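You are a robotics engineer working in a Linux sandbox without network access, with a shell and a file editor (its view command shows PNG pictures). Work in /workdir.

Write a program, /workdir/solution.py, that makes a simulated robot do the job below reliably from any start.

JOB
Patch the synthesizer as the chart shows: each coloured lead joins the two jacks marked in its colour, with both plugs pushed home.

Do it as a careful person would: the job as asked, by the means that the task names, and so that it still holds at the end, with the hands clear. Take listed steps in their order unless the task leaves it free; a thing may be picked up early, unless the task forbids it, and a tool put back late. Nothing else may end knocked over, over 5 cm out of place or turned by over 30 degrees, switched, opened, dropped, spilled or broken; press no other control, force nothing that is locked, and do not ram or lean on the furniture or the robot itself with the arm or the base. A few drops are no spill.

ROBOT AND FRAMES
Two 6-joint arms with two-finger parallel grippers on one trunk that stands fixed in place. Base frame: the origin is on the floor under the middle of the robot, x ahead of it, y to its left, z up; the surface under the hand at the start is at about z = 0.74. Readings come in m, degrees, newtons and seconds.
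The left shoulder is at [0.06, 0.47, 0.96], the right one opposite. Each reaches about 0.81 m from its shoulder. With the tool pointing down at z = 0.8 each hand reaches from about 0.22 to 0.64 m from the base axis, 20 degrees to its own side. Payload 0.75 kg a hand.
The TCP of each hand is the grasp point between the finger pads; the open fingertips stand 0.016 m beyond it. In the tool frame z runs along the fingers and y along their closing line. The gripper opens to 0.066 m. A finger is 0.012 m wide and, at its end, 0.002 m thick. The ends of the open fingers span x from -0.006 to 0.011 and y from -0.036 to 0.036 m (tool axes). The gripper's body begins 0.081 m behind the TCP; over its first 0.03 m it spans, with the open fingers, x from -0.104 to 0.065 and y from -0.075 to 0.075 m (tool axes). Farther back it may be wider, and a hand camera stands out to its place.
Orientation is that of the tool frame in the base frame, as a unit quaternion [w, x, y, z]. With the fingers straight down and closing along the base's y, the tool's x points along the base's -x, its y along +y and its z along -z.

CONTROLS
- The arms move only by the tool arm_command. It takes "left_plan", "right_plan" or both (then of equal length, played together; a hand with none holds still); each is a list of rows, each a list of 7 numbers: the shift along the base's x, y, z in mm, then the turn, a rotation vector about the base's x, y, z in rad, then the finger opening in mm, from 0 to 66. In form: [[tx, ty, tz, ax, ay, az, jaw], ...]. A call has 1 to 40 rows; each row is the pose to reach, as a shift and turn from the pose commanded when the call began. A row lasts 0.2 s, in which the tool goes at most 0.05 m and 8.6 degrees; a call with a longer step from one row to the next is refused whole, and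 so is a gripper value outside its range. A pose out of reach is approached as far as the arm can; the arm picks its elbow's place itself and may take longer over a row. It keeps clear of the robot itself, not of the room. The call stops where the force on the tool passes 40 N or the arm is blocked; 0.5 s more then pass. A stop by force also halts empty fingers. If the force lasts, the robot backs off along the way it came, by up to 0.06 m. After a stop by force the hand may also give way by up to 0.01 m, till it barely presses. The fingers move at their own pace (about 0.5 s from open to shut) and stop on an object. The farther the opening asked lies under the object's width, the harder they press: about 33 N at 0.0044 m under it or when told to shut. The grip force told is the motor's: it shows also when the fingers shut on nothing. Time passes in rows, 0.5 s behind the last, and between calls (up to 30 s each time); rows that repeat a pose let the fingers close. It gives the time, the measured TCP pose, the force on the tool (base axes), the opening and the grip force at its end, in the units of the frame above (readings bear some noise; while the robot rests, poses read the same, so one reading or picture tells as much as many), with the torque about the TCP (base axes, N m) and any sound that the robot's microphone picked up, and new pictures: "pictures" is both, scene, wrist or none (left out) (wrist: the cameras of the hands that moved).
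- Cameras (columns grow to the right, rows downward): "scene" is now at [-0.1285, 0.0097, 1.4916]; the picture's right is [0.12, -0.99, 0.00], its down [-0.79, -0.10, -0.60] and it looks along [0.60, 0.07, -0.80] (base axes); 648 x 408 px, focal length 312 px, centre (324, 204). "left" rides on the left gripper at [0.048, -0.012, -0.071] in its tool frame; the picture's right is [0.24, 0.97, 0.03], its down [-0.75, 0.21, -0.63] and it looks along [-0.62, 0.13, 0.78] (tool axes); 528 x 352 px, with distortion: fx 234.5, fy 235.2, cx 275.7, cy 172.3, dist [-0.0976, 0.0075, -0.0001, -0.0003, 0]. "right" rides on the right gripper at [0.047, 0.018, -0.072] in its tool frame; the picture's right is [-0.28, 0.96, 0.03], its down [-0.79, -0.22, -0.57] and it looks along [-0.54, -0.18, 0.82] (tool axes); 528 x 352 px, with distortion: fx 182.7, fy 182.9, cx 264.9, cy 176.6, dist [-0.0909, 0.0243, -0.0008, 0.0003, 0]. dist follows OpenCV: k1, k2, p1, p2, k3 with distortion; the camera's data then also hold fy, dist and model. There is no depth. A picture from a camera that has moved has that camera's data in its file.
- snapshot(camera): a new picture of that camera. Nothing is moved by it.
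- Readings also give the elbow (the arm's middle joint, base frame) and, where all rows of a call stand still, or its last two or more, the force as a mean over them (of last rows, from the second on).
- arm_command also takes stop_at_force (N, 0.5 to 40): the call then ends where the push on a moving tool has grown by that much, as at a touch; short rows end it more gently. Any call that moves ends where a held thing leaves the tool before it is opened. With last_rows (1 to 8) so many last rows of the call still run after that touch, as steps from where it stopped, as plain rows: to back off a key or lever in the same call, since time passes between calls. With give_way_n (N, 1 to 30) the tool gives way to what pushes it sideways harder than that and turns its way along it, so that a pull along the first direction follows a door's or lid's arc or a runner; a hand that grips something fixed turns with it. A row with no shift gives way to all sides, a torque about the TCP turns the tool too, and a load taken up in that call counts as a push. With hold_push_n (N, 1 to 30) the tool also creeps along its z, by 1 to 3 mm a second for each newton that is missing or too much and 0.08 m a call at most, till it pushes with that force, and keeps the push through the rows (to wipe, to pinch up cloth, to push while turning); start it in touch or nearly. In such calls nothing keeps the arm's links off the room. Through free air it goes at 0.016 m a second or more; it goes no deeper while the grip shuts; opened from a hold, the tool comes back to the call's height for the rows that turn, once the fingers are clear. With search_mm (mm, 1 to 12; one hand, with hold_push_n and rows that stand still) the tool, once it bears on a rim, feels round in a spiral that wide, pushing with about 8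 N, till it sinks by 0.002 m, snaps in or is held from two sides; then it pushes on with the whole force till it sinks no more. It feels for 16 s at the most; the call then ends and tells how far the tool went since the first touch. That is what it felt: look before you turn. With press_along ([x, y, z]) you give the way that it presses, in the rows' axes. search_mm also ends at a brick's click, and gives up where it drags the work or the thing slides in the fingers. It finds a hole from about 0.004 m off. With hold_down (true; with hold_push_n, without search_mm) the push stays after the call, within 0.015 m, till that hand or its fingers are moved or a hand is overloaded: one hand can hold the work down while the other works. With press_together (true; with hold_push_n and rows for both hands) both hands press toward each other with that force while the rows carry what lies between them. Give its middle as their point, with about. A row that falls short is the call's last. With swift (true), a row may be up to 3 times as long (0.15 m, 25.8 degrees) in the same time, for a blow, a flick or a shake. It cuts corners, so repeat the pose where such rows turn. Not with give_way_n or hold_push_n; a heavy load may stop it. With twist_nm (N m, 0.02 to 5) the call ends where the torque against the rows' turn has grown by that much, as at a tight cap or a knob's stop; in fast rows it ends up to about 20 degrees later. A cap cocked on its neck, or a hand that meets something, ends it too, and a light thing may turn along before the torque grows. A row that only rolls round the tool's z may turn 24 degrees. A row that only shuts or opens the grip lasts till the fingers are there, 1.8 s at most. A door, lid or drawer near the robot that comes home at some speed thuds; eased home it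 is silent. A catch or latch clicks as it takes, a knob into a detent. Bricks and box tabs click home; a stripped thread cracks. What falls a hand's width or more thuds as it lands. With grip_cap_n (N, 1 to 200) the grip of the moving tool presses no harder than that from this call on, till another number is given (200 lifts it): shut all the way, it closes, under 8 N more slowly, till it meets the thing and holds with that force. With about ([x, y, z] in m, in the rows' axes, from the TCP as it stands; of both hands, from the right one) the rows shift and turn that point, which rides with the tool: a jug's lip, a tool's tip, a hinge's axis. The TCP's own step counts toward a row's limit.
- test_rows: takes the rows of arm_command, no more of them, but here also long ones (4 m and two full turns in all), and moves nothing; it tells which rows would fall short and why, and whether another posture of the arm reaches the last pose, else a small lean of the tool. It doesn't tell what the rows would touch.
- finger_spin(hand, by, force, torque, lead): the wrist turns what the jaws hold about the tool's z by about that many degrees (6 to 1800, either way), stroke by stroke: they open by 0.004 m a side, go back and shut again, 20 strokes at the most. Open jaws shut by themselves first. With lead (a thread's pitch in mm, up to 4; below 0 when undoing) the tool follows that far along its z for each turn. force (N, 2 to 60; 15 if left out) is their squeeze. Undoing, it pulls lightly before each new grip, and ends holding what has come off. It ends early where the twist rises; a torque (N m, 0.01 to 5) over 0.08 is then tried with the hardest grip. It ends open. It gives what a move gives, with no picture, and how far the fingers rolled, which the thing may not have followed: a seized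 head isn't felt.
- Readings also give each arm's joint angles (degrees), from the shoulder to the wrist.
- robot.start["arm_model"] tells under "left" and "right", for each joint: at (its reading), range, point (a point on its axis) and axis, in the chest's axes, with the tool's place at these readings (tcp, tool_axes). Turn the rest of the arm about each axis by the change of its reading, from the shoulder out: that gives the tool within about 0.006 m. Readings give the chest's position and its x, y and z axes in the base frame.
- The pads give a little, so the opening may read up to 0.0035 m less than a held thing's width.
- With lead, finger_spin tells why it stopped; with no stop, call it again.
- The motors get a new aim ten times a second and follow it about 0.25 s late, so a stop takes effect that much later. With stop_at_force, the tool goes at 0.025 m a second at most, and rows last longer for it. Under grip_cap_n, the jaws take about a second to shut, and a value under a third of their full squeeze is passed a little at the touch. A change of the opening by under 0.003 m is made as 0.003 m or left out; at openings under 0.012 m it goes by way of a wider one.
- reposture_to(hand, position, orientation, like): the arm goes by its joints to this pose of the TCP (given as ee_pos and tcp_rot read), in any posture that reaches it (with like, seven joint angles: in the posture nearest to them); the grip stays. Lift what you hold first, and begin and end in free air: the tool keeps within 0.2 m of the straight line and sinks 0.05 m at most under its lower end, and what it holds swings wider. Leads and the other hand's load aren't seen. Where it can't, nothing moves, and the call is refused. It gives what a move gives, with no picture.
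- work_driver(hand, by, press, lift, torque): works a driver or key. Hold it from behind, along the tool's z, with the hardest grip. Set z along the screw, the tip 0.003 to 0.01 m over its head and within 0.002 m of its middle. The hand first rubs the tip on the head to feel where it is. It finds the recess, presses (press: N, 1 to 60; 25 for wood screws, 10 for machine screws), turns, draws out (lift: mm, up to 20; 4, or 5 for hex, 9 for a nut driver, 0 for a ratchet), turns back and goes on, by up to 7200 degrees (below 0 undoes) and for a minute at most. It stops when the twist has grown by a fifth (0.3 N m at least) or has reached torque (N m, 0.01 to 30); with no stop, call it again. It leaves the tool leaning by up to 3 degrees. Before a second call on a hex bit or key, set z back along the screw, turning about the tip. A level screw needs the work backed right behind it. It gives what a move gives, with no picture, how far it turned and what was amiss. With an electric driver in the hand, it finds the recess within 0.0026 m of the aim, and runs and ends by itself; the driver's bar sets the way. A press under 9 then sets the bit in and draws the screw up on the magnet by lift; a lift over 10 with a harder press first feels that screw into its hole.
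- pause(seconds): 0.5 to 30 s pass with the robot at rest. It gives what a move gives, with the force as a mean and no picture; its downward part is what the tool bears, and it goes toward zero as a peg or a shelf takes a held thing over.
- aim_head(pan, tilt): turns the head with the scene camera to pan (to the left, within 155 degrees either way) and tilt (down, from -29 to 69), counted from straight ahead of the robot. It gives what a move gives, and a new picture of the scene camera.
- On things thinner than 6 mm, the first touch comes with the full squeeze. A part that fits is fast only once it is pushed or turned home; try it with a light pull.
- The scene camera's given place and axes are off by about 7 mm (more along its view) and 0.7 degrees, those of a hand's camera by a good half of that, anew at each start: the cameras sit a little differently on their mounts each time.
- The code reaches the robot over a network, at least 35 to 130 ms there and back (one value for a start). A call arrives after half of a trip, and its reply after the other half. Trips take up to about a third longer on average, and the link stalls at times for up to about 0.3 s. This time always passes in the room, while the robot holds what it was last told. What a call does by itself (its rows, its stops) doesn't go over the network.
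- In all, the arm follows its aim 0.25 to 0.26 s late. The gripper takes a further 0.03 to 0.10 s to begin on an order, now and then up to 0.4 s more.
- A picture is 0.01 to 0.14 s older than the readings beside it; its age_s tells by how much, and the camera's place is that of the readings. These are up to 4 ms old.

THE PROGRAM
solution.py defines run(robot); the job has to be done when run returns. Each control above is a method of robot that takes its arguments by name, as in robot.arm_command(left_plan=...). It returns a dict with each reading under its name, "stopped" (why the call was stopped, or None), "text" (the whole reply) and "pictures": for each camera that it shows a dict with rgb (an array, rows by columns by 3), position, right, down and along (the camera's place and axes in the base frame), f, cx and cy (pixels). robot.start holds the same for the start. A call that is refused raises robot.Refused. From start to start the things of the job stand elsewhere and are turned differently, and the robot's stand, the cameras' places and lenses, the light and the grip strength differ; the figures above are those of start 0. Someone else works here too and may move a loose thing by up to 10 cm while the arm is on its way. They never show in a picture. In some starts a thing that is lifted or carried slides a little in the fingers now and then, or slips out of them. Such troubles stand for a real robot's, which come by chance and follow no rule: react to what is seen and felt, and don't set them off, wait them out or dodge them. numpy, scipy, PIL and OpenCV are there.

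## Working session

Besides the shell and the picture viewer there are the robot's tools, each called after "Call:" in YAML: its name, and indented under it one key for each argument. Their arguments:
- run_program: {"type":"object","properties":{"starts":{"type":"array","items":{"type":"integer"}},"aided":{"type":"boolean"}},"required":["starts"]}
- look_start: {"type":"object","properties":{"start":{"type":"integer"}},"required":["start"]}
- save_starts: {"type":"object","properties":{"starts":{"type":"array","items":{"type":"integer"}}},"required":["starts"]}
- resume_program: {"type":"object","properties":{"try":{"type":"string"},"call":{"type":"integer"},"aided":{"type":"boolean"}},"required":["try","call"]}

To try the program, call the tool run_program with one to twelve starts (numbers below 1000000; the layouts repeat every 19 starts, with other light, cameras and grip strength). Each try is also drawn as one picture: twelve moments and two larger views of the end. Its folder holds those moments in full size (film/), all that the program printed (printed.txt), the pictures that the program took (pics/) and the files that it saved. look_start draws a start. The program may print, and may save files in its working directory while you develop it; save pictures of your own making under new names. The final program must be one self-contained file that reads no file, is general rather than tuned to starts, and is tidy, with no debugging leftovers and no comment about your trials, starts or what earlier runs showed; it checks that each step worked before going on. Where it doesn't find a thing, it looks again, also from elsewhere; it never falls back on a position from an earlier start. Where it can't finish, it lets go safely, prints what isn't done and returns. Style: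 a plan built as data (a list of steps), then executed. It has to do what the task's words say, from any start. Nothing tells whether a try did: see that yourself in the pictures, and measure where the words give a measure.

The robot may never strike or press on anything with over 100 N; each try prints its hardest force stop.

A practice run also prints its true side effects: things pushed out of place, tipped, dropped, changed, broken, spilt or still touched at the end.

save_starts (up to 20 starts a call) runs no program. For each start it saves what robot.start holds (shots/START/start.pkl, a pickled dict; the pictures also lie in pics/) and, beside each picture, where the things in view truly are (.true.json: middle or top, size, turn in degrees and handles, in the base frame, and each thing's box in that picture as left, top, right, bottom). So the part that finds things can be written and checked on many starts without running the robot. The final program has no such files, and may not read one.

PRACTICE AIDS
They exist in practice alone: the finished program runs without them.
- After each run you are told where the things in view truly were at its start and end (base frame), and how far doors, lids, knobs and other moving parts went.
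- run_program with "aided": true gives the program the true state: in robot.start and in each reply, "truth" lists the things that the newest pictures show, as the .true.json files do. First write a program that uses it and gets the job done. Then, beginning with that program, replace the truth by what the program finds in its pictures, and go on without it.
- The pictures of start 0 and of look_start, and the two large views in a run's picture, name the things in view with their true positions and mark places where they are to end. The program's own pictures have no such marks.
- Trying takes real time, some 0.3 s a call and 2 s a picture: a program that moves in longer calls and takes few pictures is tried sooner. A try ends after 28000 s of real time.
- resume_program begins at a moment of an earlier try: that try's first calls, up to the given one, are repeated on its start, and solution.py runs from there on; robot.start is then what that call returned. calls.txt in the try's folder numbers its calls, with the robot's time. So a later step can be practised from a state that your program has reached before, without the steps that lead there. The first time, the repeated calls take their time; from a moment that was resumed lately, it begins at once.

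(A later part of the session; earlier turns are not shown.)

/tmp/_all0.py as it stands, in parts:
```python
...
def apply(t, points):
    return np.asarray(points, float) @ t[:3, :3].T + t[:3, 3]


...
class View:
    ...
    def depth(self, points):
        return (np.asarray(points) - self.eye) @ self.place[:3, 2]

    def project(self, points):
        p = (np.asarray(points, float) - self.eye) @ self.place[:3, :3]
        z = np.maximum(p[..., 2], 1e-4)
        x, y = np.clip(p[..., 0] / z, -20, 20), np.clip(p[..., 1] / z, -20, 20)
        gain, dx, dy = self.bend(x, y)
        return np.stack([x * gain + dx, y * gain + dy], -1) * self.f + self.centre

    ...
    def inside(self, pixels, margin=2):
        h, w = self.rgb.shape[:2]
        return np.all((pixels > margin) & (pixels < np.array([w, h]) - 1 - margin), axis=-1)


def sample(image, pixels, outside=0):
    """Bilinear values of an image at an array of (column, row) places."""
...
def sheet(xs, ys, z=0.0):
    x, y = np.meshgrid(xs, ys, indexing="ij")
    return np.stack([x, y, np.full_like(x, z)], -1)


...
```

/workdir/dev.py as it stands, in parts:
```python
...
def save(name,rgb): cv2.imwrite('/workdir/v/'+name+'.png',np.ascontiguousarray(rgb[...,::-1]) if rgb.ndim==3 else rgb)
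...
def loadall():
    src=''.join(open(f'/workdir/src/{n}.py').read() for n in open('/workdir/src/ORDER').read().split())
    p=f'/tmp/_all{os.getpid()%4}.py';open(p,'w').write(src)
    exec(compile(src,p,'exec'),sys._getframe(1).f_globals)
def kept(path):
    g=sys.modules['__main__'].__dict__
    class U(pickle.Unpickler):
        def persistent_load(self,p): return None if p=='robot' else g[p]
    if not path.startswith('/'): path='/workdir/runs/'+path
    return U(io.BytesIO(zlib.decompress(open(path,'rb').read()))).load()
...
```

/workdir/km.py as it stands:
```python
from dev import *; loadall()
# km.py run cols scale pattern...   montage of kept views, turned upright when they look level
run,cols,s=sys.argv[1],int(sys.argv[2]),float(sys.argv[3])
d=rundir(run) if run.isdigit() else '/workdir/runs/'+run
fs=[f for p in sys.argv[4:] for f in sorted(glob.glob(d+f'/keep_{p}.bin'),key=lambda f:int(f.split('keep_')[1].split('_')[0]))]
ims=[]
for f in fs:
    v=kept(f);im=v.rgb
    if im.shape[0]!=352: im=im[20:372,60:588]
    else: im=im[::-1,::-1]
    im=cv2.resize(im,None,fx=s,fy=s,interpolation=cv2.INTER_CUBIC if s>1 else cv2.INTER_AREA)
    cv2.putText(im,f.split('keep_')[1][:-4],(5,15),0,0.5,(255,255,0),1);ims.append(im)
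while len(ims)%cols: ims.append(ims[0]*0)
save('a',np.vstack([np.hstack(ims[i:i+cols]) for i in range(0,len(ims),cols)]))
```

```bash
cd /workdir && cat src/panel.py src/arm.py
```

```text
# The synthesizer's own frame: origin amid the jacks on the panel's face, x toward the knobs, y to the left.
# Its measures are nominal; the size factor of this one is found with its place.
COLUMNS, ROWS = 8, 3
JACKS = np.array([[(1 - row) * 0.044, (3.5 - column) * 0.040, 0.0]
                  for row in range(ROWS) for column in range(COLUMNS)])
KNOBS = JACKS[:COLUMNS] + [0.042, 0.0, 0.0]
RING_INNER, RING_OUTER = 0.0036, 0.0082
CASE_FRONT, CASE_BACK, CASE_SIDE, CASE_HEIGHT = -0.070, 0.123, 0.178, 0.058
ROUGH_TABLE = 0.745


def grey(rgb):
    return cv2.cvtColor(rgb, cv2.COLOR_RGB2GRAY).astype(np.float32)


def sheet(xs, ys, z=0.0):
    x, y = np.meshgrid(xs, ys, indexing="ij")
    return np.stack([x, y, np.full_like(x, z)], -1)


def ring_shade(radius, soft):
    return (np.clip((radius - RING_INNER) / soft + 0.5, 0, 1) * np.clip((RING_OUTER - radius) / soft + 0.5, 0, 1))


def panel_shade(points):
    """How bright the synthesizer and the table round it look from above, at points of its frame."""
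    x, y = points[..., 0], points[..., 1]
    out = np.where((x > CASE_FRONT - 0.035) & (x < CASE_BACK) & (np.abs(y) < CASE_SIDE), 0.0, 0.7)
    for jack in JACKS:
        out += 0.9 * ring_shade(np.hypot(x - jack[0], y - jack[1]), 0.002)
        out += 0.5 * ((np.abs(x - jack[0] - 0.016) < 0.004) & (np.abs(y - jack[1]) < 0.013))
    for knob in KNOBS:
        out += np.hypot((x - knob[0] - 0.01) / 1.5, y - knob[1]) < 0.009
    return out.astype(np.float32)


def find_panel(view):
    """Rough pose and size factor of the panel in a picture from the head, and how well it matched."""
    step = 0.003
    xs, ys = np.arange(0.15, 0.95, step), np.arange(-0.5, 0.6, step)
    height = ROUGH_TABLE + CASE_HEIGHT
    top = sample(grey(view.rgb), view.project(sheet(xs, ys, height)))

    def detail(image):
        return cv2.GaussianBlur(image, (0, 0), 1.0) - 0.7 * cv2.GaussianBlur(image, (0, 0), 5.0)

    top = detail(top)
    fine = np.arange(-0.32, 0.32, 0.0015)
    drawing = cv2.GaussianBlur(panel_shade(sheet(fine, fine)), (0, 0), 1.0)
    patch = sheet(np.arange(-40, 46) * step, np.arange(-68, 69) * step)

    def match(yaw, size):
        local = (patch @ about_z(yaw) / size - fine[0]) / 0.0015
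        score = cv2.matchTemplate(top, detail(sample(drawing, local[..., 1::-1])), cv2.TM_CCOEFF_NORMED)
        i, j = np.unravel_index(np.argmax(score), score.shape)
        return score[i, j], yaw, size, xs[i + 40], ys[j + 68]

    best = max(match(yaw, size) for yaw in np.radians(np.arange(-39, 40, 3)) for size in (0.92, 0.97, 1.02, 1.07, 1.12))
    best = max(match(best[1] + a, best[2] + b) for a in (-0.018, 0, 0.018) for b in (-0.017, 0, 0.017))
    return pose(about_z(best[1]), [best[3], best[4], height]), best[2], best[0]


def peak_offsets(score, i, j):
    def offset(a, b, c):
        return np.clip(0.5 * (a - c) / np.minimum(a - 2 * b + c, -1e-6), -1, 1)
    return (offset(score[i - 1, j], score[i, j], score[i + 1, j]),
            offset(score[i, j - 1], score[i, j], score[i, j + 1]))


def ring_candidates(view, panel, size, reach, least):
    """Pixels of the things that look like jack rings, were the panel where it is thought to be."""
    step = 0.001
    xs = np.arange(-0.056 - reach, 0.056 + reach, step)
    ys = np.arange(-0.152 - reach, 0.152 + reach, step)
    points = apply(panel, sheet(xs, ys) * size)
    top = sample(view.rgb.min(axis=2).astype(np.float32), view.project(points), 30)
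    near = np.arange(-11, 12) * step
    ring = ring_shade(np.linalg.norm(sheet(near, near), axis=-1), 0.002).astype(np.float32)
    ring -= ring.mean()
    ring /= np.linalg.norm(ring)
    spread = cv2.blur(top * top, ring.shape) - cv2.blur(top, ring.shape) ** 2
    score = cv2.filter2D(top, -1, ring) / np.sqrt((np.maximum(spread, 0) + 20) * ring.size)
    peaks = (score >= cv2.dilate(score, np.ones((9, 9)))) & (score > least)
    i, j = np.nonzero(peaks[1:-1, 1:-1])
    i, j = i + 1, j + 1
    di, dj = peak_offsets(score, i, j)
    found = apply(panel, np.column_stack([xs[i] + di * step, ys[j] + dj * step, 0 * di]) * size)
    return view.project(found), score[i, j]


def nudged(place, change):
    return pose(turn(change[:3]) @ place[:3, :3], place[:3, 3] + change[3:6])


def fit_camera(view, points, pixels, doubt, noise=0.5):
    """The camera pose that shows the points at the pixels, held to the view's own pose by `doubt` (rad, m)."""
    weight = np.repeat(1.0 / np.asarray(doubt), 3)
    seen = view.rays(pixels) @ view.place[:3, :3]
    change, gain = np.zeros(6), view.f[0] / noise
    for _ in range(5):
        place = nudged(view.place, change)
        rays, arms = seen @ place[:3, :3].T, points - place[:3, 3]
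        length = np.linalg.norm(arms, axis=1)
        arms = arms / length[:, None]
        by_turn = np.cross(np.eye(3)[None], rays[:, None]).transpose(0, 2, 1)
        by_shift = (np.eye(3) - arms[:, :, None] * arms[:, None, :]) / length[:, None, None]
        slope = np.concatenate([by_turn, by_shift], axis=2).reshape(-1, 6) * gain
        firmness = slope.T @ slope + np.diag(weight ** 2)
        change = change - np.linalg.solve(firmness, slope.T @ (rays - arms).ravel() * gain + weight ** 2 * change)
    return view.at(nudged(view.place, change)), float(np.sum((change * weight) ** 2)), np.linalg.inv(firmness)


def pair_rings(view, jacks, pixels, limit):
    """Which jack each ring is: (jack numbers, ring numbers) of those less than `limit` apart on the panel."""
    gaps = np.linalg.norm(jacks[:, None] - view.on_plane(pixels, jacks[0])[None], axis=2)
    which = np.nonzero(gaps.min(axis=1) < limit)[0]
    return which, gaps.argmin(axis=1)[which]


def sight_panel(view, panel, size, doubt):
    """Set a view right by the jack rings it shows: (view, jack numbers, their pixels), or None."""
    jacks = apply(panel, JACKS * size)
    distance = np.linalg.norm(jacks - view.eye, axis=1)
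    reach = min(0.07, 3 * np.hypot(doubt[1], doubt[0] * distance.mean()))
    pixels, scores = ring_candidates(view, panel, size, reach, 0.55)
    if len(pixels) < 2:
        return None
    spots = view.on_plane(pixels, jacks[0])
    best = None
    for seed in np.argsort(-scores + np.linalg.norm(spots - view.eye, axis=1))[:5]:
        for jack in np.nonzero(np.linalg.norm(jacks - spots[seed], axis=1) < reach)[0]:
            which, rings = np.array([jack]), np.array([seed])
            for radius, limit in ((0.07, 0.012), (0.13, 0.008), (0.5, 0.005), (0.5, 0.0025)):
                trial, strain, _ = fit_camera(view, jacks[which], pixels[rings], doubt, 1.0)
                which, rings = pair_rings(trial, jacks, pixels, limit)
                near = np.linalg.norm(jacks[which] - jacks[jack], axis=1) < radius
                which, rings = which[near], rings[near]
            merit = 8 * np.sum(scores[rings] - 0.4) - 0.5 * strain
            if len(which) >= 2 and (best is None or merit > best[0]):
                best = merit, trial
    if best is None:
        return None
    trial = best[1]
    pixels, _ = ring_candidates(trial, panel, size, 0.005, 0.68)
    if len(pixels) < 2:
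        return None
    which, rings = pair_rings(trial, jacks, pixels, 0.004)
    while len(which) >= 2:
        trial = fit_camera(view, jacks[which], pixels[rings], doubt)[0]
        misses = np.linalg.norm(trial.project(jacks[which]) - pixels[rings], axis=1)
        if misses.max() < 1.0:
            return trial, which, pixels[rings]
        which, rings = np.delete(which, misses.argmax()), np.delete(rings, misses.argmax())
    return None


STIFFNESS = np.array([43.0, 265.0, 227.0, 10.6, 37.0, 10.6])     # N m per rad that a joint lags its aim
STICTION = np.radians([0.28, 0.72, 0.45, 0.35, 0.2, 0.35])       # lag at which a joint begins to move
LEAST_BEND = np.radians(13)                                      # keeps the wrist off its singular posture
WIDE = 66.0


class Trouble(Exception):
    """A step did not work."""


def read_pose(reply, hand):
    return pose(Rotation.from_quat(np.roll(reply[hand + "_tcp_rot"], -1)).as_matrix(), reply[hand + "_ee_pos"])


class Arm:
    """One arm: where it truly is, and the aims that bring its soft, sticky joints to a place."""

    def __init__(self, hand, start):
        self.hand, self.side = hand, 1 if hand == "left" else -1
        self.kin = Kinematics(start["arm_model"][hand], pose(np.array(start["chest axes"]).T, start["chest position"]))
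        self.offset = np.zeros(6)
        self.lag_error = np.zeros((2, 6))
        self.way = np.zeros(6)
        self.jaw = WIDE
        self.picture = start["pictures"][hand]
        self.update(start)
        self.told_mount = self.mount = inverse(self.kin.forward(self.reading)) @ View(self.picture).told
        self.guess_aim()

    def update(self, reply):
        joints = self.kin.read(reply[self.hand + "_joint angles"])
        tool = self.kin.forward(joints)
        axes, pivots = self.kin.axes(joints)
        slope = np.cross(axes, tool[:3, 3] - pivots).T
        self.reading = joints + np.linalg.pinv(slope, 0.05) @ (reply[self.hand + "_ee_pos"] - tool[:3, 3])
        self.force = np.array(reply[self.hand + "_force"])
        self.opening = reply[self.hand + "_opening"]
        self.picture = (reply.get("pictures") or {}).get(self.hand, self.picture)

    def guess_aim(self):
        self.aim, self.aim_known = self.kin.forward(self.reading + self.lag(self.q, np.zeros(6))), False

    @property
    def q(self):
        return self.reading + self.offset

    @property
    def tool(self):
        return self.kin.forward(self.q)

    @property
    def view(self):
        return View(self.picture, self.tool @ self.mount)

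    def lag(self, q, way):
        """How far the aim has to lie beyond q for joints that arrive there going this way (-1, 0, 1)."""
        learnt = (self.lag_error[0] * (1 - way) + self.lag_error[1] * (1 + way)) / 2
        return -0.85 * self.kin.weight(q) / STIFFNESS + way * STICTION + learnt

    def posture(self, tool, near=None):
        """Joint angles for a tool pose, or None."""
        usable = [q for q in self.kin.solve(tool, 0.15) if q[4] > LEAST_BEND and q[2] > 0.5]
        return usable[0] if usable else None

    def straight(self, tool, start=None):
        """Joint angles along the straight line to a tool pose."""
        path = [self.q if start is None else start]
        first = self.kin.forward(path[0])
        shift, spin = tool[:3, 3] - first[:3, 3], rotvec(tool[:3, :3] @ first[:3, :3].T)
        count = 1 + int(max(np.linalg.norm(shift) / 0.015, np.linalg.norm(spin) / 0.1))
        for s in np.arange(1, count + 1) / count:
            q = self.posture(nudged(first, np.r_[spin, shift] * s))
            if q is None or np.abs(q - path[-1]).max() > 1.0:
                raise Trouble("the %s arm cannot go straight there" % self.hand)
            path.append(q)
        return path[1:]

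    def rows(self, path, jaws, loads):
        """Rows of arm_command for joint angles, finger openings and added joint torques, and the aim they end at."""
        rows, last, aim = [], self.q, self.aim
        for q, jaw, load in zip(path, jaws, loads):
            moving = np.abs(q - last) > 0.0012
            self.way = np.where(moving, np.sign(q - last), self.way if rows else 0.0)
            last = np.where(moving, q, last)
            aim = self.kin.forward(q - self.offset + self.lag(q, self.way) + load / STIFFNESS)
            change = np.r_[(aim[:3, 3] - self.aim[:3, 3]) * 1000, rotvec(aim[:3, :3] @ self.aim[:3, :3].T), jaw]
            rows.append([float(value) for value in change])
        return rows, aim

    def learn_lag(self, goal, before):
        """After a free move, take up what the joints that moved fell short by."""
        short = goal - self.q
        for joint in np.nonzero((self.way != 0) & (np.abs(short) < 0.025))[0]:
            self.lag_error[int(self.way[joint] > 0), joint] += 0.5 * short[joint]
        self.lag_error = np.clip(self.lag_error, -0.015, 0.015)


class Rig:
    """Both arms and the head."""

    def __init__(self, robot):
        self.robot = robot
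        self.arms = {hand: Arm(hand, robot.start) for hand in HANDS}
        self.scene = robot.start["pictures"]["scene"]
        self.reply = robot.start

    def call(self, control, **arguments):
        self.reply = getattr(self.robot, control)(**arguments)
        for arm in self.arms.values():
            arm.update(self.reply)
        self.scene = (self.reply.get("pictures") or {}).get("scene", self.scene)
        return self.reply

    def other(self, arm):
        return self.arms["left" if arm.hand == "right" else "right"]

    def look(self, arm):
        arm.picture = self.robot.snapshot(camera=arm.hand)["pictures"][arm.hand]
        return arm.view

    def fix_aim(self, arm):
        """In free air: give the arm an aim in absolute terms, so that it is known exactly."""
        if not arm.aim_known:
            self.call("reposture_to", hand=arm.hand, position=arm.aim[:3, 3].tolist(),
                      orientation=np.roll(Rotation.from_matrix(arm.aim[:3, :3]).as_quat(), 1).tolist(),
                      like=list(self.reply[arm.hand + "_joint angles"]))
            arm.aim_known = True

    def play(self, paths, jaws=None, loads=None, free=True):
        """Send one joint set a row to each of the given arms."""
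        count = max(len(path) for path in paths.values())
        before = {arm: arm.q for arm in paths}
        for first in range(0, count, 40):
            part, plans, aims = slice(first, first + 40), {}, {}
            for arm, path in paths.items():
                jaw = np.broadcast_to((jaws or {}).get(arm, arm.jaw), count)
                load = np.broadcast_to((loads or {}).get(arm, 0.0), (count, 6))
                plans[arm.hand + "_plan"], aims[arm] = arm.rows(path[part], jaw[part], load[part])
                arm.jaw = float(jaw[part][-1])
            stopped = self.call("arm_command", **plans)["stopped"]
            for arm in paths:
                arm.aim = aims[arm]
                if stopped:
                    arm.guess_aim()
            if stopped:
                raise Trouble("a move was stopped: %s" % stopped)
        for arm, path in paths.items():
            if free and arm.aim_known:
                arm.learn_lag(path[-1], before[arm])

    def move(self, paths, speed=0.2, jaws=None, free=True):
        """Take arms along joint waypoints together, easing in and out; `speed` is the tool's top speed in m/s."""
        clocks, dense = {}, {}
        for arm, path in paths.items():
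            corners = [arm.q] + list(path)
            dense[arm] = np.vstack([corners[:1]] + [np.linspace(a, b, 2 + int(np.abs(b - a).max() / 0.1))[1:]
                                                    for a, b in zip(corners, corners[1:])])
            tools = np.array([arm.kin.forward(q) for q in dense[arm]])
            steps = np.diff(tools, axis=0)
            spin = min(0.6, 0.15 + 4 * speed)
            clocks[arm] = np.r_[0, np.cumsum(1e-6 + np.max([
                np.linalg.norm(steps[:, :3, 3], axis=1) / speed,
                np.linalg.norm(steps[:, :3, :3], axis=(1, 2)) / np.sqrt(2) / spin,
                np.abs(np.diff(dense[arm], axis=0)).max(axis=1) / (1.3 * spin)], axis=0))]
        count = int(np.ceil(max(clock[-1] for clock in clocks.values()) / 0.2)) + 2
        pace = np.minimum(1, np.minimum(np.arange(1, count + 1) / 2, np.arange(count, 0, -1) / 3 - 0.2))
        share = np.cumsum(pace) / pace.sum()
        self.play({arm: np.column_stack([np.interp(share * clock[-1], clock, column) for column in dense[arm].T])
                   for arm, clock in clocks.items()}, jaws, free=free)

    def go(self, arm, tool, speed=0.2, jaw=None, free=True):
        self.move({arm: arm.straight(tool)}, speed, None if jaw is None else {arm: jaw}, free)

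    def grip(self, arm, jaw, rows=1):
        arm.jaw = float(jaw)
        self.call("arm_command", **{arm.hand + "_plan": [[0.0] * 6 + [arm.jaw]] * rows})
```

```bash
cd /workdir && cat src/calib.py && ls exp && cat exp/e6.py && ls runs/008_start0
```

```text
class Survey:
    """The panel's place and size, with the errors of the joints and the cameras, from sightings of the jacks."""
    SPREAD = np.r_[0.05, 0.02, 0.02, 0.02, 0.05,
                   np.tile(np.r_[0.02, 0.007, 0.01, 0.04, 0.04, 0.04, [0.006] * 3, 0.003, 0.003, 0.008], 2),
                   [0.01] * 3, 0.006, 0.006, 0.015]
    PART = {"left": slice(5, 17), "right": slice(17, 29), "scene": slice(29, 35)}
    NOISE = np.diag(np.repeat([0.0016, 0.0006], 3) ** 2)

    def __init__(self, rig, panel, size):
        self.rig, self.rough = rig, (panel, size)
        self.panel, self.size = panel, size
        self.values, self.sightings = np.zeros(len(self.SPREAD)), []

    @property
    def table(self):
        return self.panel[2, 3] - CASE_HEIGHT * self.size

    @property
    def jacks(self):
        return apply(self.panel, JACKS * self.size)

    @property
    def scene(self):
        view, error = View(self.rig.scene), self.values[self.PART["scene"]]
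        return view.at(view.told @ pose(turn(error[:3]), error[3:]))

    def add(self, arm, doubt):
        """Keep what the newest picture of a hand, or of the head if arm is None, shows of the jacks."""
        seen = sight_panel(arm.view if arm else self.scene, self.panel, self.size, doubt)
        if seen is None or len(seen[1]) < 7:
            return False
        view, _, spread = fit_camera(seen[0], self.jacks[seen[1]], seen[2], (0.3, 0.3), 0.15)
        weight = np.linalg.inv(np.linalg.cholesky(spread + (self.NOISE if arm else 0)))
        place = inverse(self.panel) @ view.place
        place[:3, 3] /= self.size
        self.sightings.append((arm, arm.reading if arm else view.told, place, weight))
        return True

    def placed(self, values):
        return nudged(self.rough[0], np.r_[0, 0, values[:4]]), self.rough[1] * (1 + values[4])

    def misfits(self, values):
        panel, size = self.placed(values)
        out = []
        for arm, reading, place, weight in self.sightings:
            error = values[self.PART[arm.hand if arm else "scene"]]
            model = arm.kin.forward(reading + error[:6]) @ arm.told_mount if arm else reading
            model = model @ pose(turn(error[-6:-3]), error[-3:])
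            seen = panel @ pose(place[:3, :3], place[:3, 3] * size)
            out.append(weight @ np.r_[cv2.Rodrigues(seen[:3, :3] @ model[:3, :3].T)[0][:, 0], seen[:3, 3] - model[:3, 3]])
        return np.array(out)

    def solve(self):
        for tolerance in (100, 15, 6, 6):
            misfit = self.misfits(self.values)
            sizes = np.linalg.norm(misfit, axis=1, keepdims=True)
            trust = 1 / (1 + (sizes / tolerance) ** 2)
            slope = np.array([((self.misfits(self.values + step) - misfit) * trust).ravel() / 0.02
                              for step in np.diag(self.SPREAD) * 0.02]).T
            self.values = self.values - self.SPREAD * np.linalg.solve(
                slope.T @ slope + np.eye(len(self.values)), slope.T @ (misfit * trust).ravel() + self.values / self.SPREAD)
        self.panel, self.size = self.placed(self.values)
        for hand, arm in self.rig.arms.items():
            error = self.values[self.PART[hand]]
            arm.offset, arm.mount = error[:6], arm.told_mount @ pose(turn(error[6:9]), error[9:])
        return np.linalg.norm(self.misfits(self.values), axis=1)


def parked(arm):
    return arm.posture(pose(leaning(0.15 * arm.side, 0.5), [0.40, 0.55 * arm.side, 1.15]))


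# Tool poses for viewing the panel: ahead of, beside and above its middle, heading inward and tilt (degrees).
SURVEY_POSES = [(-0.09, 0.20, 0.17, 60, 15), (-0.10, 0.10, 0.12, 30, 10), (-0.12, 0.10, 0.11, -25, 25),
                (-0.06, 0.07, 0.13, -10, 55), (-0.05, 0.00, 0.12, 15, 45), (-0.04, 0.10, 0.11, 45, 20),
                (-0.02, 0.15, 0.13, 85, 45), (0.00, 0.20, 0.12, 110, 15), (-0.06, 0.17, 0.14, 75, -20),
                (-0.10, 0.12, 0.16, 0, -25), (-0.15, 0.22, 0.10, 45, 10)]


def survey_room(rig):
    """Find the panel from the head, then measure it and each arm's errors with the hand cameras."""
    for arm in rig.arms.values():
        rig.fix_aim(arm)
    rig.move({arm: [parked(arm)] for arm in rig.arms.values()})
    for pan, tilt in ((5, 48), (20, 55), (-10, 42)):
        rig.call("aim_head", pan=pan, tilt=tilt)
        panel, size, score = find_panel(View(rig.scene))
        survey = Survey(rig, panel, size)
        if score > 0.5 and survey.add(None, (0.02, 0.01)):
            break
    else:
        raise Trouble("the synthesizer was not found")
    for arm in rig.arms.values():
        yaw, count = rotvec(panel[:3, :3])[2], 0
        for x, y, z, inward, tilt in SURVEY_POSES:
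            axes = leaning(yaw - arm.side * np.radians(inward), np.radians(tilt))
            spot = apply(panel, [x, y * arm.side, z])
            spot[0] = max(spot[0], 0.29)
            home = unit((arm.kin.shoulder - spot) * [1, 1, 0])
            usable = [q for q in (arm.posture(pose(axes, spot + home * back)) for back in (0, 0.03, 0.06, 0.09)) if q is not None]
            if usable:
                rig.move({arm: usable[:1]})
                rig.grip(arm, WIDE)
                rig.look(arm)
                count += survey.add(arm, np.array([0.06, 0.014]) / np.sqrt(1 + 2 * count))
                survey.solve()
        if count < 6:
            raise Trouble("the %s camera does not see the jacks" % arm.hand)
        rig.move({arm: [parked(arm)]})
    return survey
base.py
e1.py
e2.py
e3.py
e4.py
e5.py
e6.py
harness.py
def main(robot,state):
    rig=Rig(robot)
    sv=survey_room(rig)
    note(sv.solve().round(1),sv.panel[:3,3],sv.size,"plug z",sv.table+.00675*sv.size,'len',.065*sv.size)
    rig.call("aim_head",pan=5,tilt=48)
    keep("scene",sv.scene)
    A=list(rig.arms.values())
    for x,t in ((.56,12),(.43,0),(.28,0)):
        rig.move({a:[a.posture(pose(leaning(0,rad(t)),[x,sv.panel[1,3]*.5+.33*a.side,sv.table+.18]))] for a in A})
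        rig.call("pause",seconds=.5)
        for a in A: keep("scan"+a.hand,rig.look(a))
    for a in A:
        other=a.q
        rig.move({a:[a.posture(pose(leaning(0,0),[.28,.06*a.side,sv.table+.18]))]})
        keep("scan"+a.hand,rig.look(a))
        rig.move({a:[a.posture(pose(leaning(-.1*a.side,rad(80)),apply(sv.panel,[-.04,.06*a.side,.2])))]})
        keep("chart"+a.hand,rig.look(a))
        rig.move({a:[other]})
    for a in rig.arms.values(): a.picture={**a.picture,'rgb':a.picture['rgb']*0}
    rig.scene={**rig.scene,'rgb':rig.scene['rgb']*0}
    checkpoint((rig,sv))
calls.txt
film
film.png
keep_73_scene.bin
keep_76_scanleft.bin
keep_77_scanright.bin
keep_80_scanleft.bin
keep_81_scanright.bin
keep_84_scanleft.bin
keep_85_scanright.bin
keep_87_scanleft.bin
keep_89_chartleft.bin
keep_92_scanright.bin
keep_94_chartright.bin
log.pkl
out.txt
pics
printed.txt
solution.py
state_95.bin
```

```bash
cd /workdir && python km.py 008_start0 3 1 '*scene' '*scan*' '*chart*'
```

```text
(no output)
```

View /workdir/v/a.png

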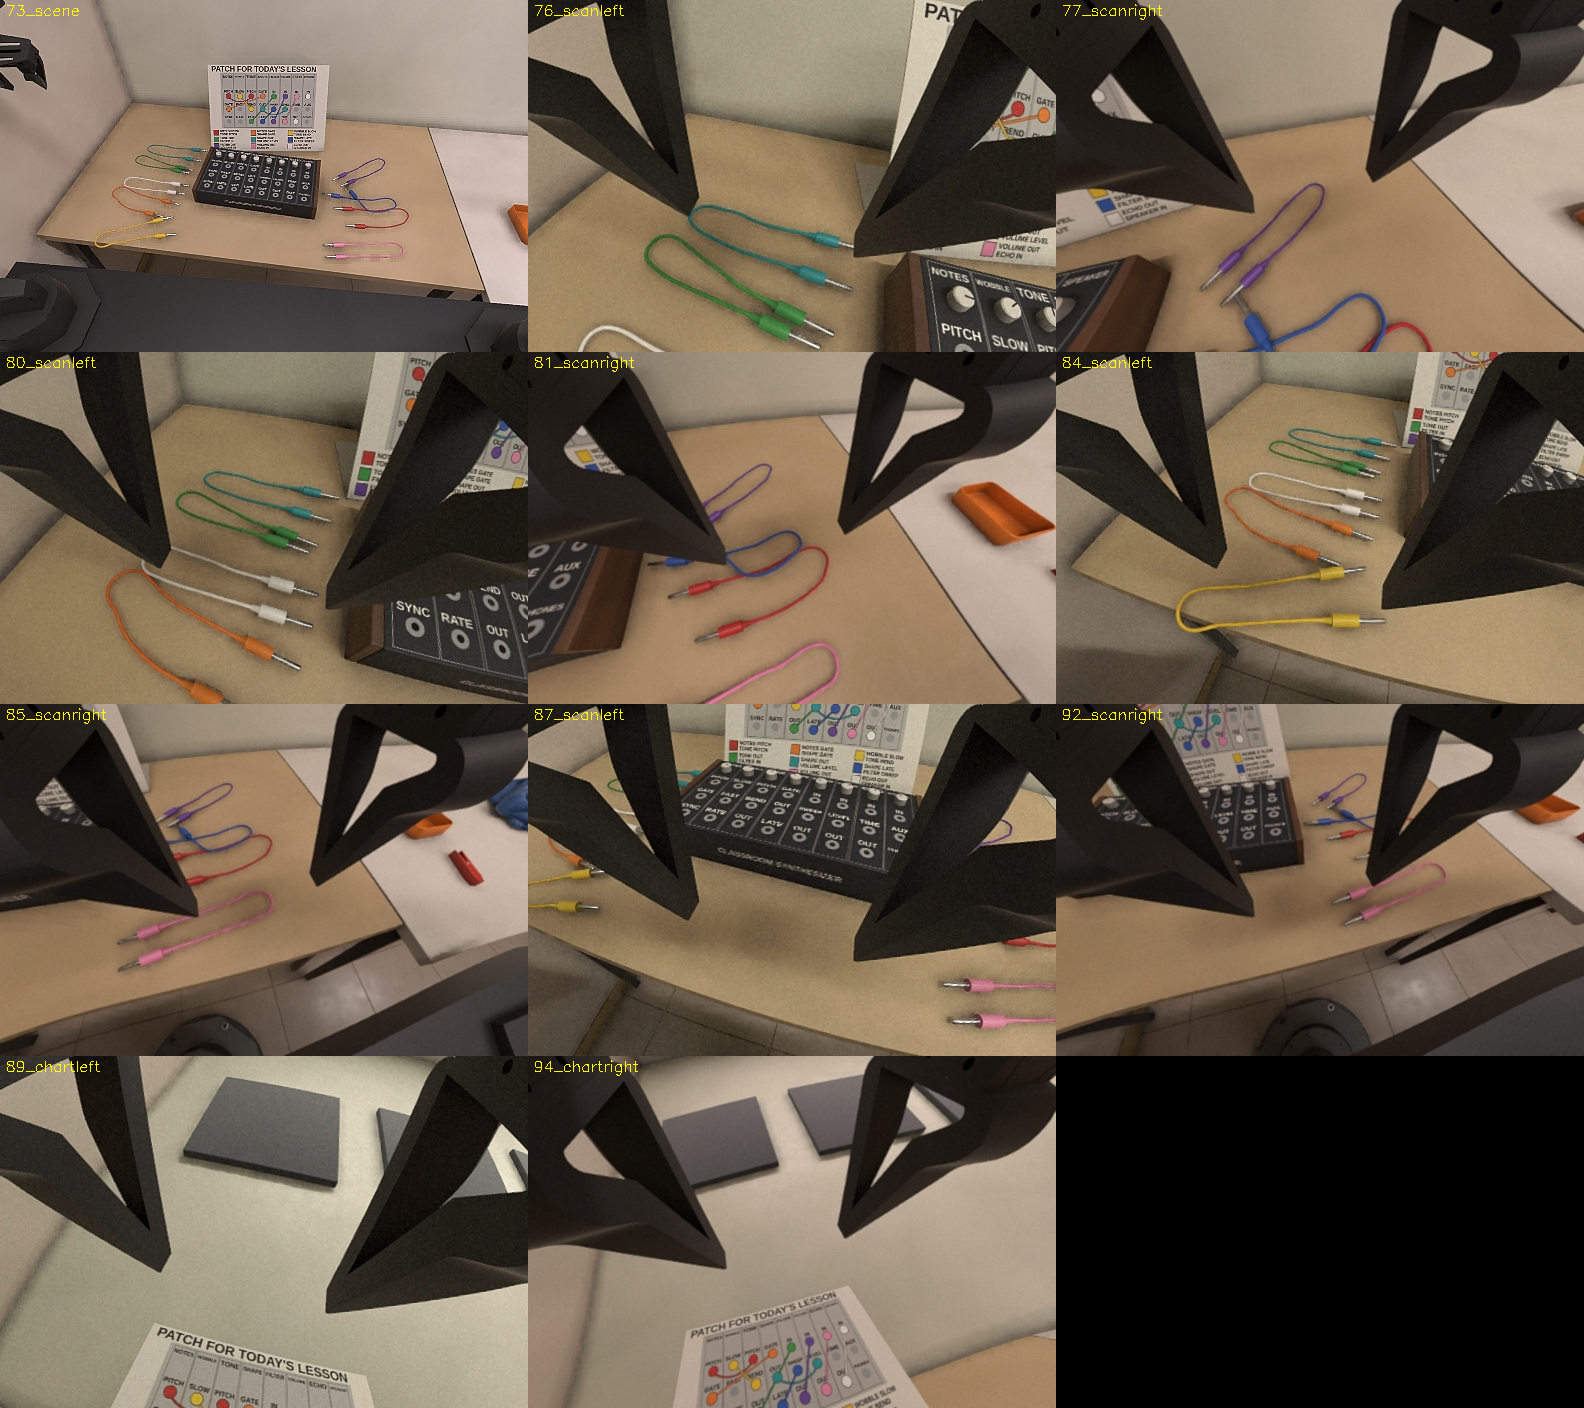

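```bash
cd /workdir && ls runs/007_start0/*.bin && cat exp/e5.py && python km.py 007_start0 3 1 '*'
```

```text
runs/007_start0/keep_101_h.bin
runs/007_start0/keep_103_h.bin
runs/007_start0/keep_105_h.bin
runs/007_start0/keep_107_h.bin
runs/007_start0/keep_109_h.bin
runs/007_start0/keep_111_h.bin
runs/007_start0/keep_77_aL.bin
runs/007_start0/keep_78_aR.bin
runs/007_start0/keep_83_bL.bin
runs/007_start0/keep_84_bR.bin
runs/007_start0/keep_86_cL.bin
runs/007_start0/keep_87_cR.bin
runs/007_start0/keep_89_dL.bin
runs/007_start0/keep_90_dR.bin
runs/007_start0/keep_92_eL.bin
runs/007_start0/keep_93_eR.bin
runs/007_start0/keep_95_fL.bin
runs/007_start0/keep_96_fR.bin
runs/007_start0/keep_98_gL.bin
runs/007_start0/keep_99_gR.bin
runs/007_start0/state_112.bin
def main(robot,state):
    rig,sv=state
    L,R=rig.arms["left"],rig.arms["right"]
    def pics(tag):
        keep(tag+"L",rig.look(L));keep(tag+"R",rig.look(R))
    ax=leaning(rad(102),rad(-33))
    G=pose(ax,np.array([.3212,.3392,sv.table+.007])-ax@[0.001,0,.0125])
    up=lambda T,d:nudged(T,np.r_[0,0,0,0,0,d])
    rig.move({L:[L.posture(up(G,.06))],R:[R.posture(pose(leaning(rad(85),rad(60)),[.30,.14,.88]))]},jaws={L:34})
    rig.go(L,up(G,.02));rig.go(L,up(G,.02));show(L,up(G,.02));pics("a")
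    for d in (.005,0,-.004,-.008):
        rig.go(L,up(G,d),.04,free=False);show(L,G)
    pics("b")
    rig.grip(L,0);show(L,G);pics("c")
    rig.go(L,up(G,.08),.08);show(L);pics("d")
    rig.go(L,up(G,.22),.1);show(L);pics("e")
    T=pose(leaning(rad(-30),rad(57)),[.38,.14,1.12])
    rig.move({L:[L.posture(up(G,.36))],R:[R.posture(pose(leaning(rad(85),rad(55)),[.36,-.08,.99]))]},.12);show(L);pics("f")
    rig.move({L:[L.posture(T)]},.12);show(L);pics("g")
    for i in range(6):
        rig.call("pause",seconds=.5);keep("h",rig.look(R))
    robot.snapshot(camera="scene")
    checkpoint((rig,sv))
```

View /workdir/v/a.png

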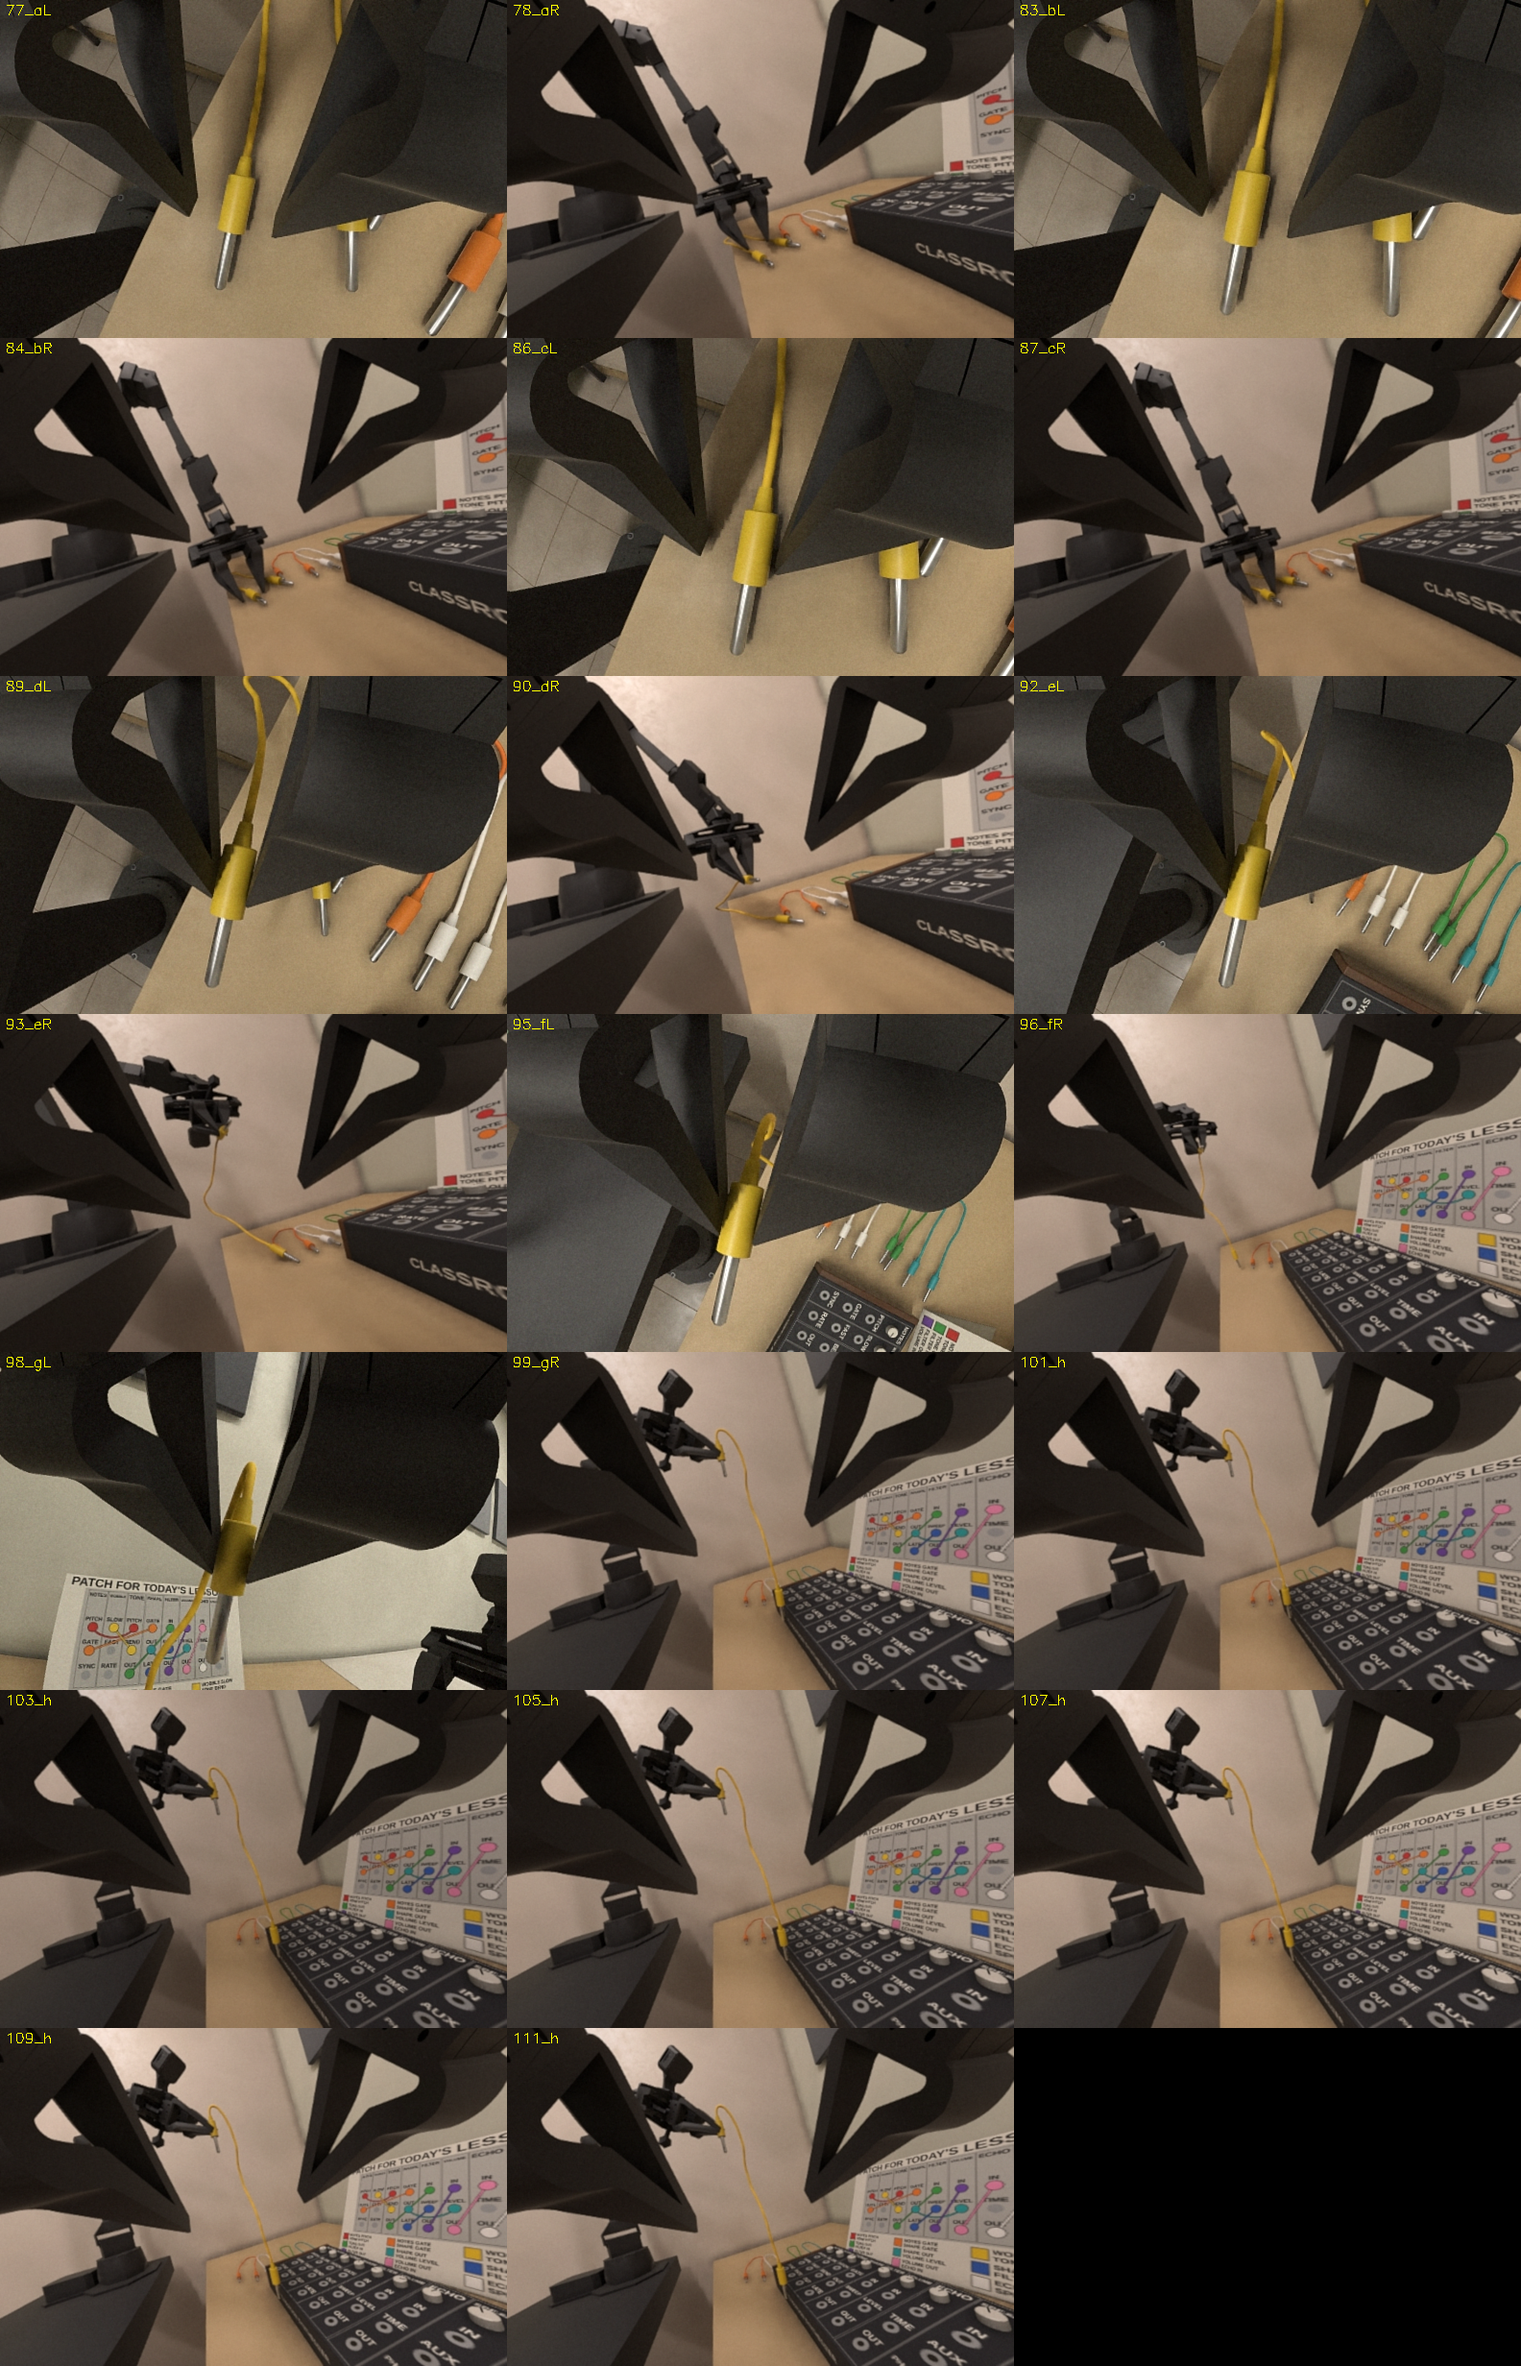

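```bash
cd /workdir && cat runs/007_start0/out.txt | cut -c1-200 && cat > t.py <<'E'
from dev import *; loadall()
ims=[]
for s in (0,2,3,5,6,8,11,14,15,16,23,37):
    rig,sv=kept(f'008_start{s}/state_95.bin')
    row=[]
    for n,sd in (('84_scanleft',1),('85_scanright',-1)):
        v=kept(f'008_start{s}/keep_{n}.bin')
        row.append(cv2.resize(v.rgb[::-1,::-1][30:330,60:420],None,fx=.7,fy=.7,interpolation=cv2.INTER_AREA))
    ims.append(np.hstack(row))
save('a',np.vstack([np.hstack(ims[i:i+3]) for i in range(0,12,3)]))
E
python t.py
```

```text
[76 t=103]  left [0.3202 0.3462 0.7766] err [ 0.6 -0.4  1.7] [-0.1 -0.5 -0.2] q [ -4.  17. 145. -78.  32. -32.] F [ 2.4  1.9 -3.3] open 0.0339
[79 t=105]  left [0.3171 0.3467 0.7598] err [-2.5 -0.   4.8] [-0.   0.1 -0.3] q [ -4.  21. 145. -83.  32. -26.] F [-3.1 -0.4  4.6] open 0.0339
[80 t=106]  left [0.3174 0.3463 0.7541] err [-2.2 -0.4 -0.9] [-0.1  0.1 -0.3] q [ -4.  23. 145. -86.  32. -24.] F [-3.   1.2  4.8] open 0.0339
[81 t=108]  left [0.3182 0.3463 0.7536] err [-1.4 -0.3 -1.4] [-0.3 -0.4 -0.6] q [ -4.  23. 145. -86.  32. -22.] F [-7.4  4.9 16.8] open 0.0346
[82 t=109]  left [0.3187 0.3464 0.7533] err [-0.9 -0.2 -1.7] [-0.7 -0.5 -0.5] q [ -4.  23. 145. -87.  32. -22.] F [-14.6   8.7  30.6] open 0.0349
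[85 t=110]    >> ['stopped in row 1 (left hand): the force on the tool passed its limit at 52 N (the readings are from after the stop); the commanded pose is now the measured one']
[85 t=110]  left [0.3143 0.3451 0.7538] err [-5.3 -1.6 -1.2] [-1.4  0.2 -1.2] q [ -3.  23. 145. -86.  33. -22.] F [-4.4  4.4  6.9] open 0.0304
[88 t=112]  left [0.3192 0.3463 0.8425]  q [ -3.   2. 145. -59.  39. -56.] F [-0.8  0.3 -6.9] open 0.0122
[91 t=115]  left [0.3226 0.3441 0.9844]  q [ -4. -19. 131. -38.  62. -89.] F [ 0.4  0.8 -4.6] open 0.0122
[94 t=118]  left [0.3202 0.3416 1.1221]  q [  -4.  -23.  108.  -33.   85. -106.] F [ 0.3  0.2 -5.2] open 0.0122
[97 t=124]  left [0.3771 0.1363 1.1251]  q [-55. -10. 106.  35.  37. -43.] F [-2.5  4.2 -2.5] open 0.0122
CHECKPOINT 112 
```

View /workdir/v/a.png

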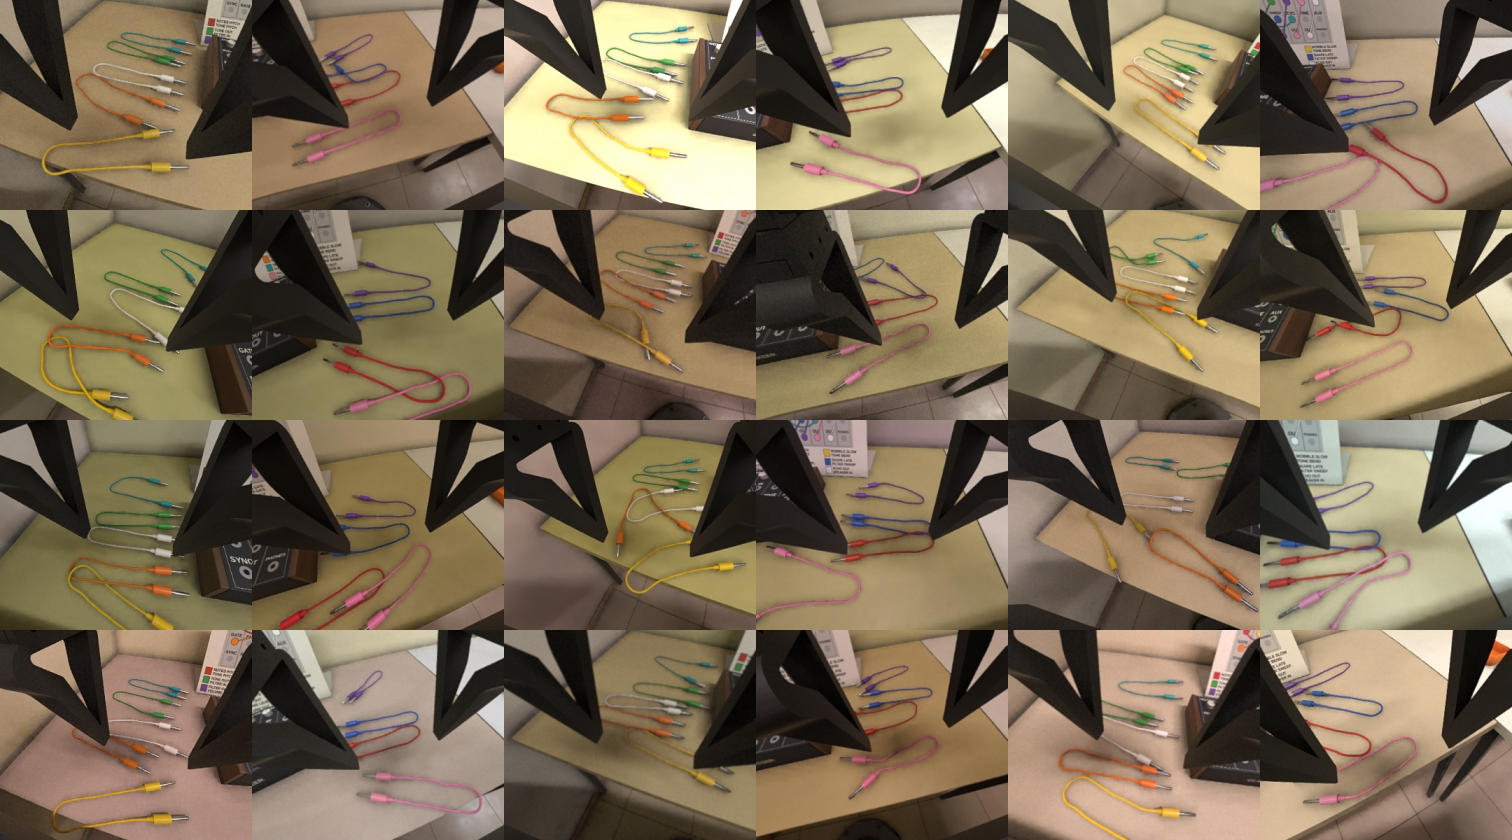

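```bash
cd /workdir && cat > t.py <<'E'
from dev import *; loadall()
def white_of(v,sv):
    pts=apply(sv.panel,sheet(np.arange(-.055,.068,.001),np.arange(-.15,.15,.001))*sv.size).reshape(-1,3)
    px=v.project(pts);ok=v.inside(px)&(v.depth(pts)>0)
    c=sample(v.rgb.astype(np.float32),px[ok]);b=c.sum(1)
    k=(b>np.percentile(b,85))&(b<np.percentile(b,98))
    return c[k].mean(0)
ims=[]
for s in (0,2,3,5,6,8,11,14,15,16,23,37):
    rig,sv=kept(f'008_start{s}/state_95.bin')
    for n,w in (('80_scanleft','87_scanleft'),('81_scanright','92_scanright')):
        wv=kept(f'008_start{s}/keep_{w}.bin')
        W=white_of(wv,sv)
        plot=np.full((250,250,3),40,np.uint8)
        for m in (n,n.replace('80','84').replace('81','85')):
            v=kept(f'008_start{s}/keep_{m}.bin')
            sd=1 if 'left' in n else -1
            pts=sheet(np.arange(.22,.72,.002),sv.panel[1,3]+sd*np.arange(.22,.45,.002),sv.table+.006)
            top=sample(cv2.GaussianBlur(v.rgb,(0,0),.7).astype(np.float32),v.project(pts))
            c=top.reshape(-1,3)/W*W.mean();c=c[c.max(1)>45]
            a=(c[:,0]-(c[:,1]+c[:,2])/2)/c.max(1);b=.866*(c[:,1]-c[:,2])/c.max(1)
            plot[(125-b*120).astype(int),(125+a*120).astype(int)]=np.clip(c*1.3,0,255)
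        cv2.drawMarker(plot,(125,125),(255,255,255),0,8)
        cv2.putText(plot,f'{s} {n[7]} {(W/W.mean()).round(2)}',(2,245),0,.4,(255,255,255));ims.append(plot)
save('a',np.vstack([np.hstack(ims[i:i+6]) for i in range(0,24,6)]))
E
python t.py
```

```text
(no output)
```

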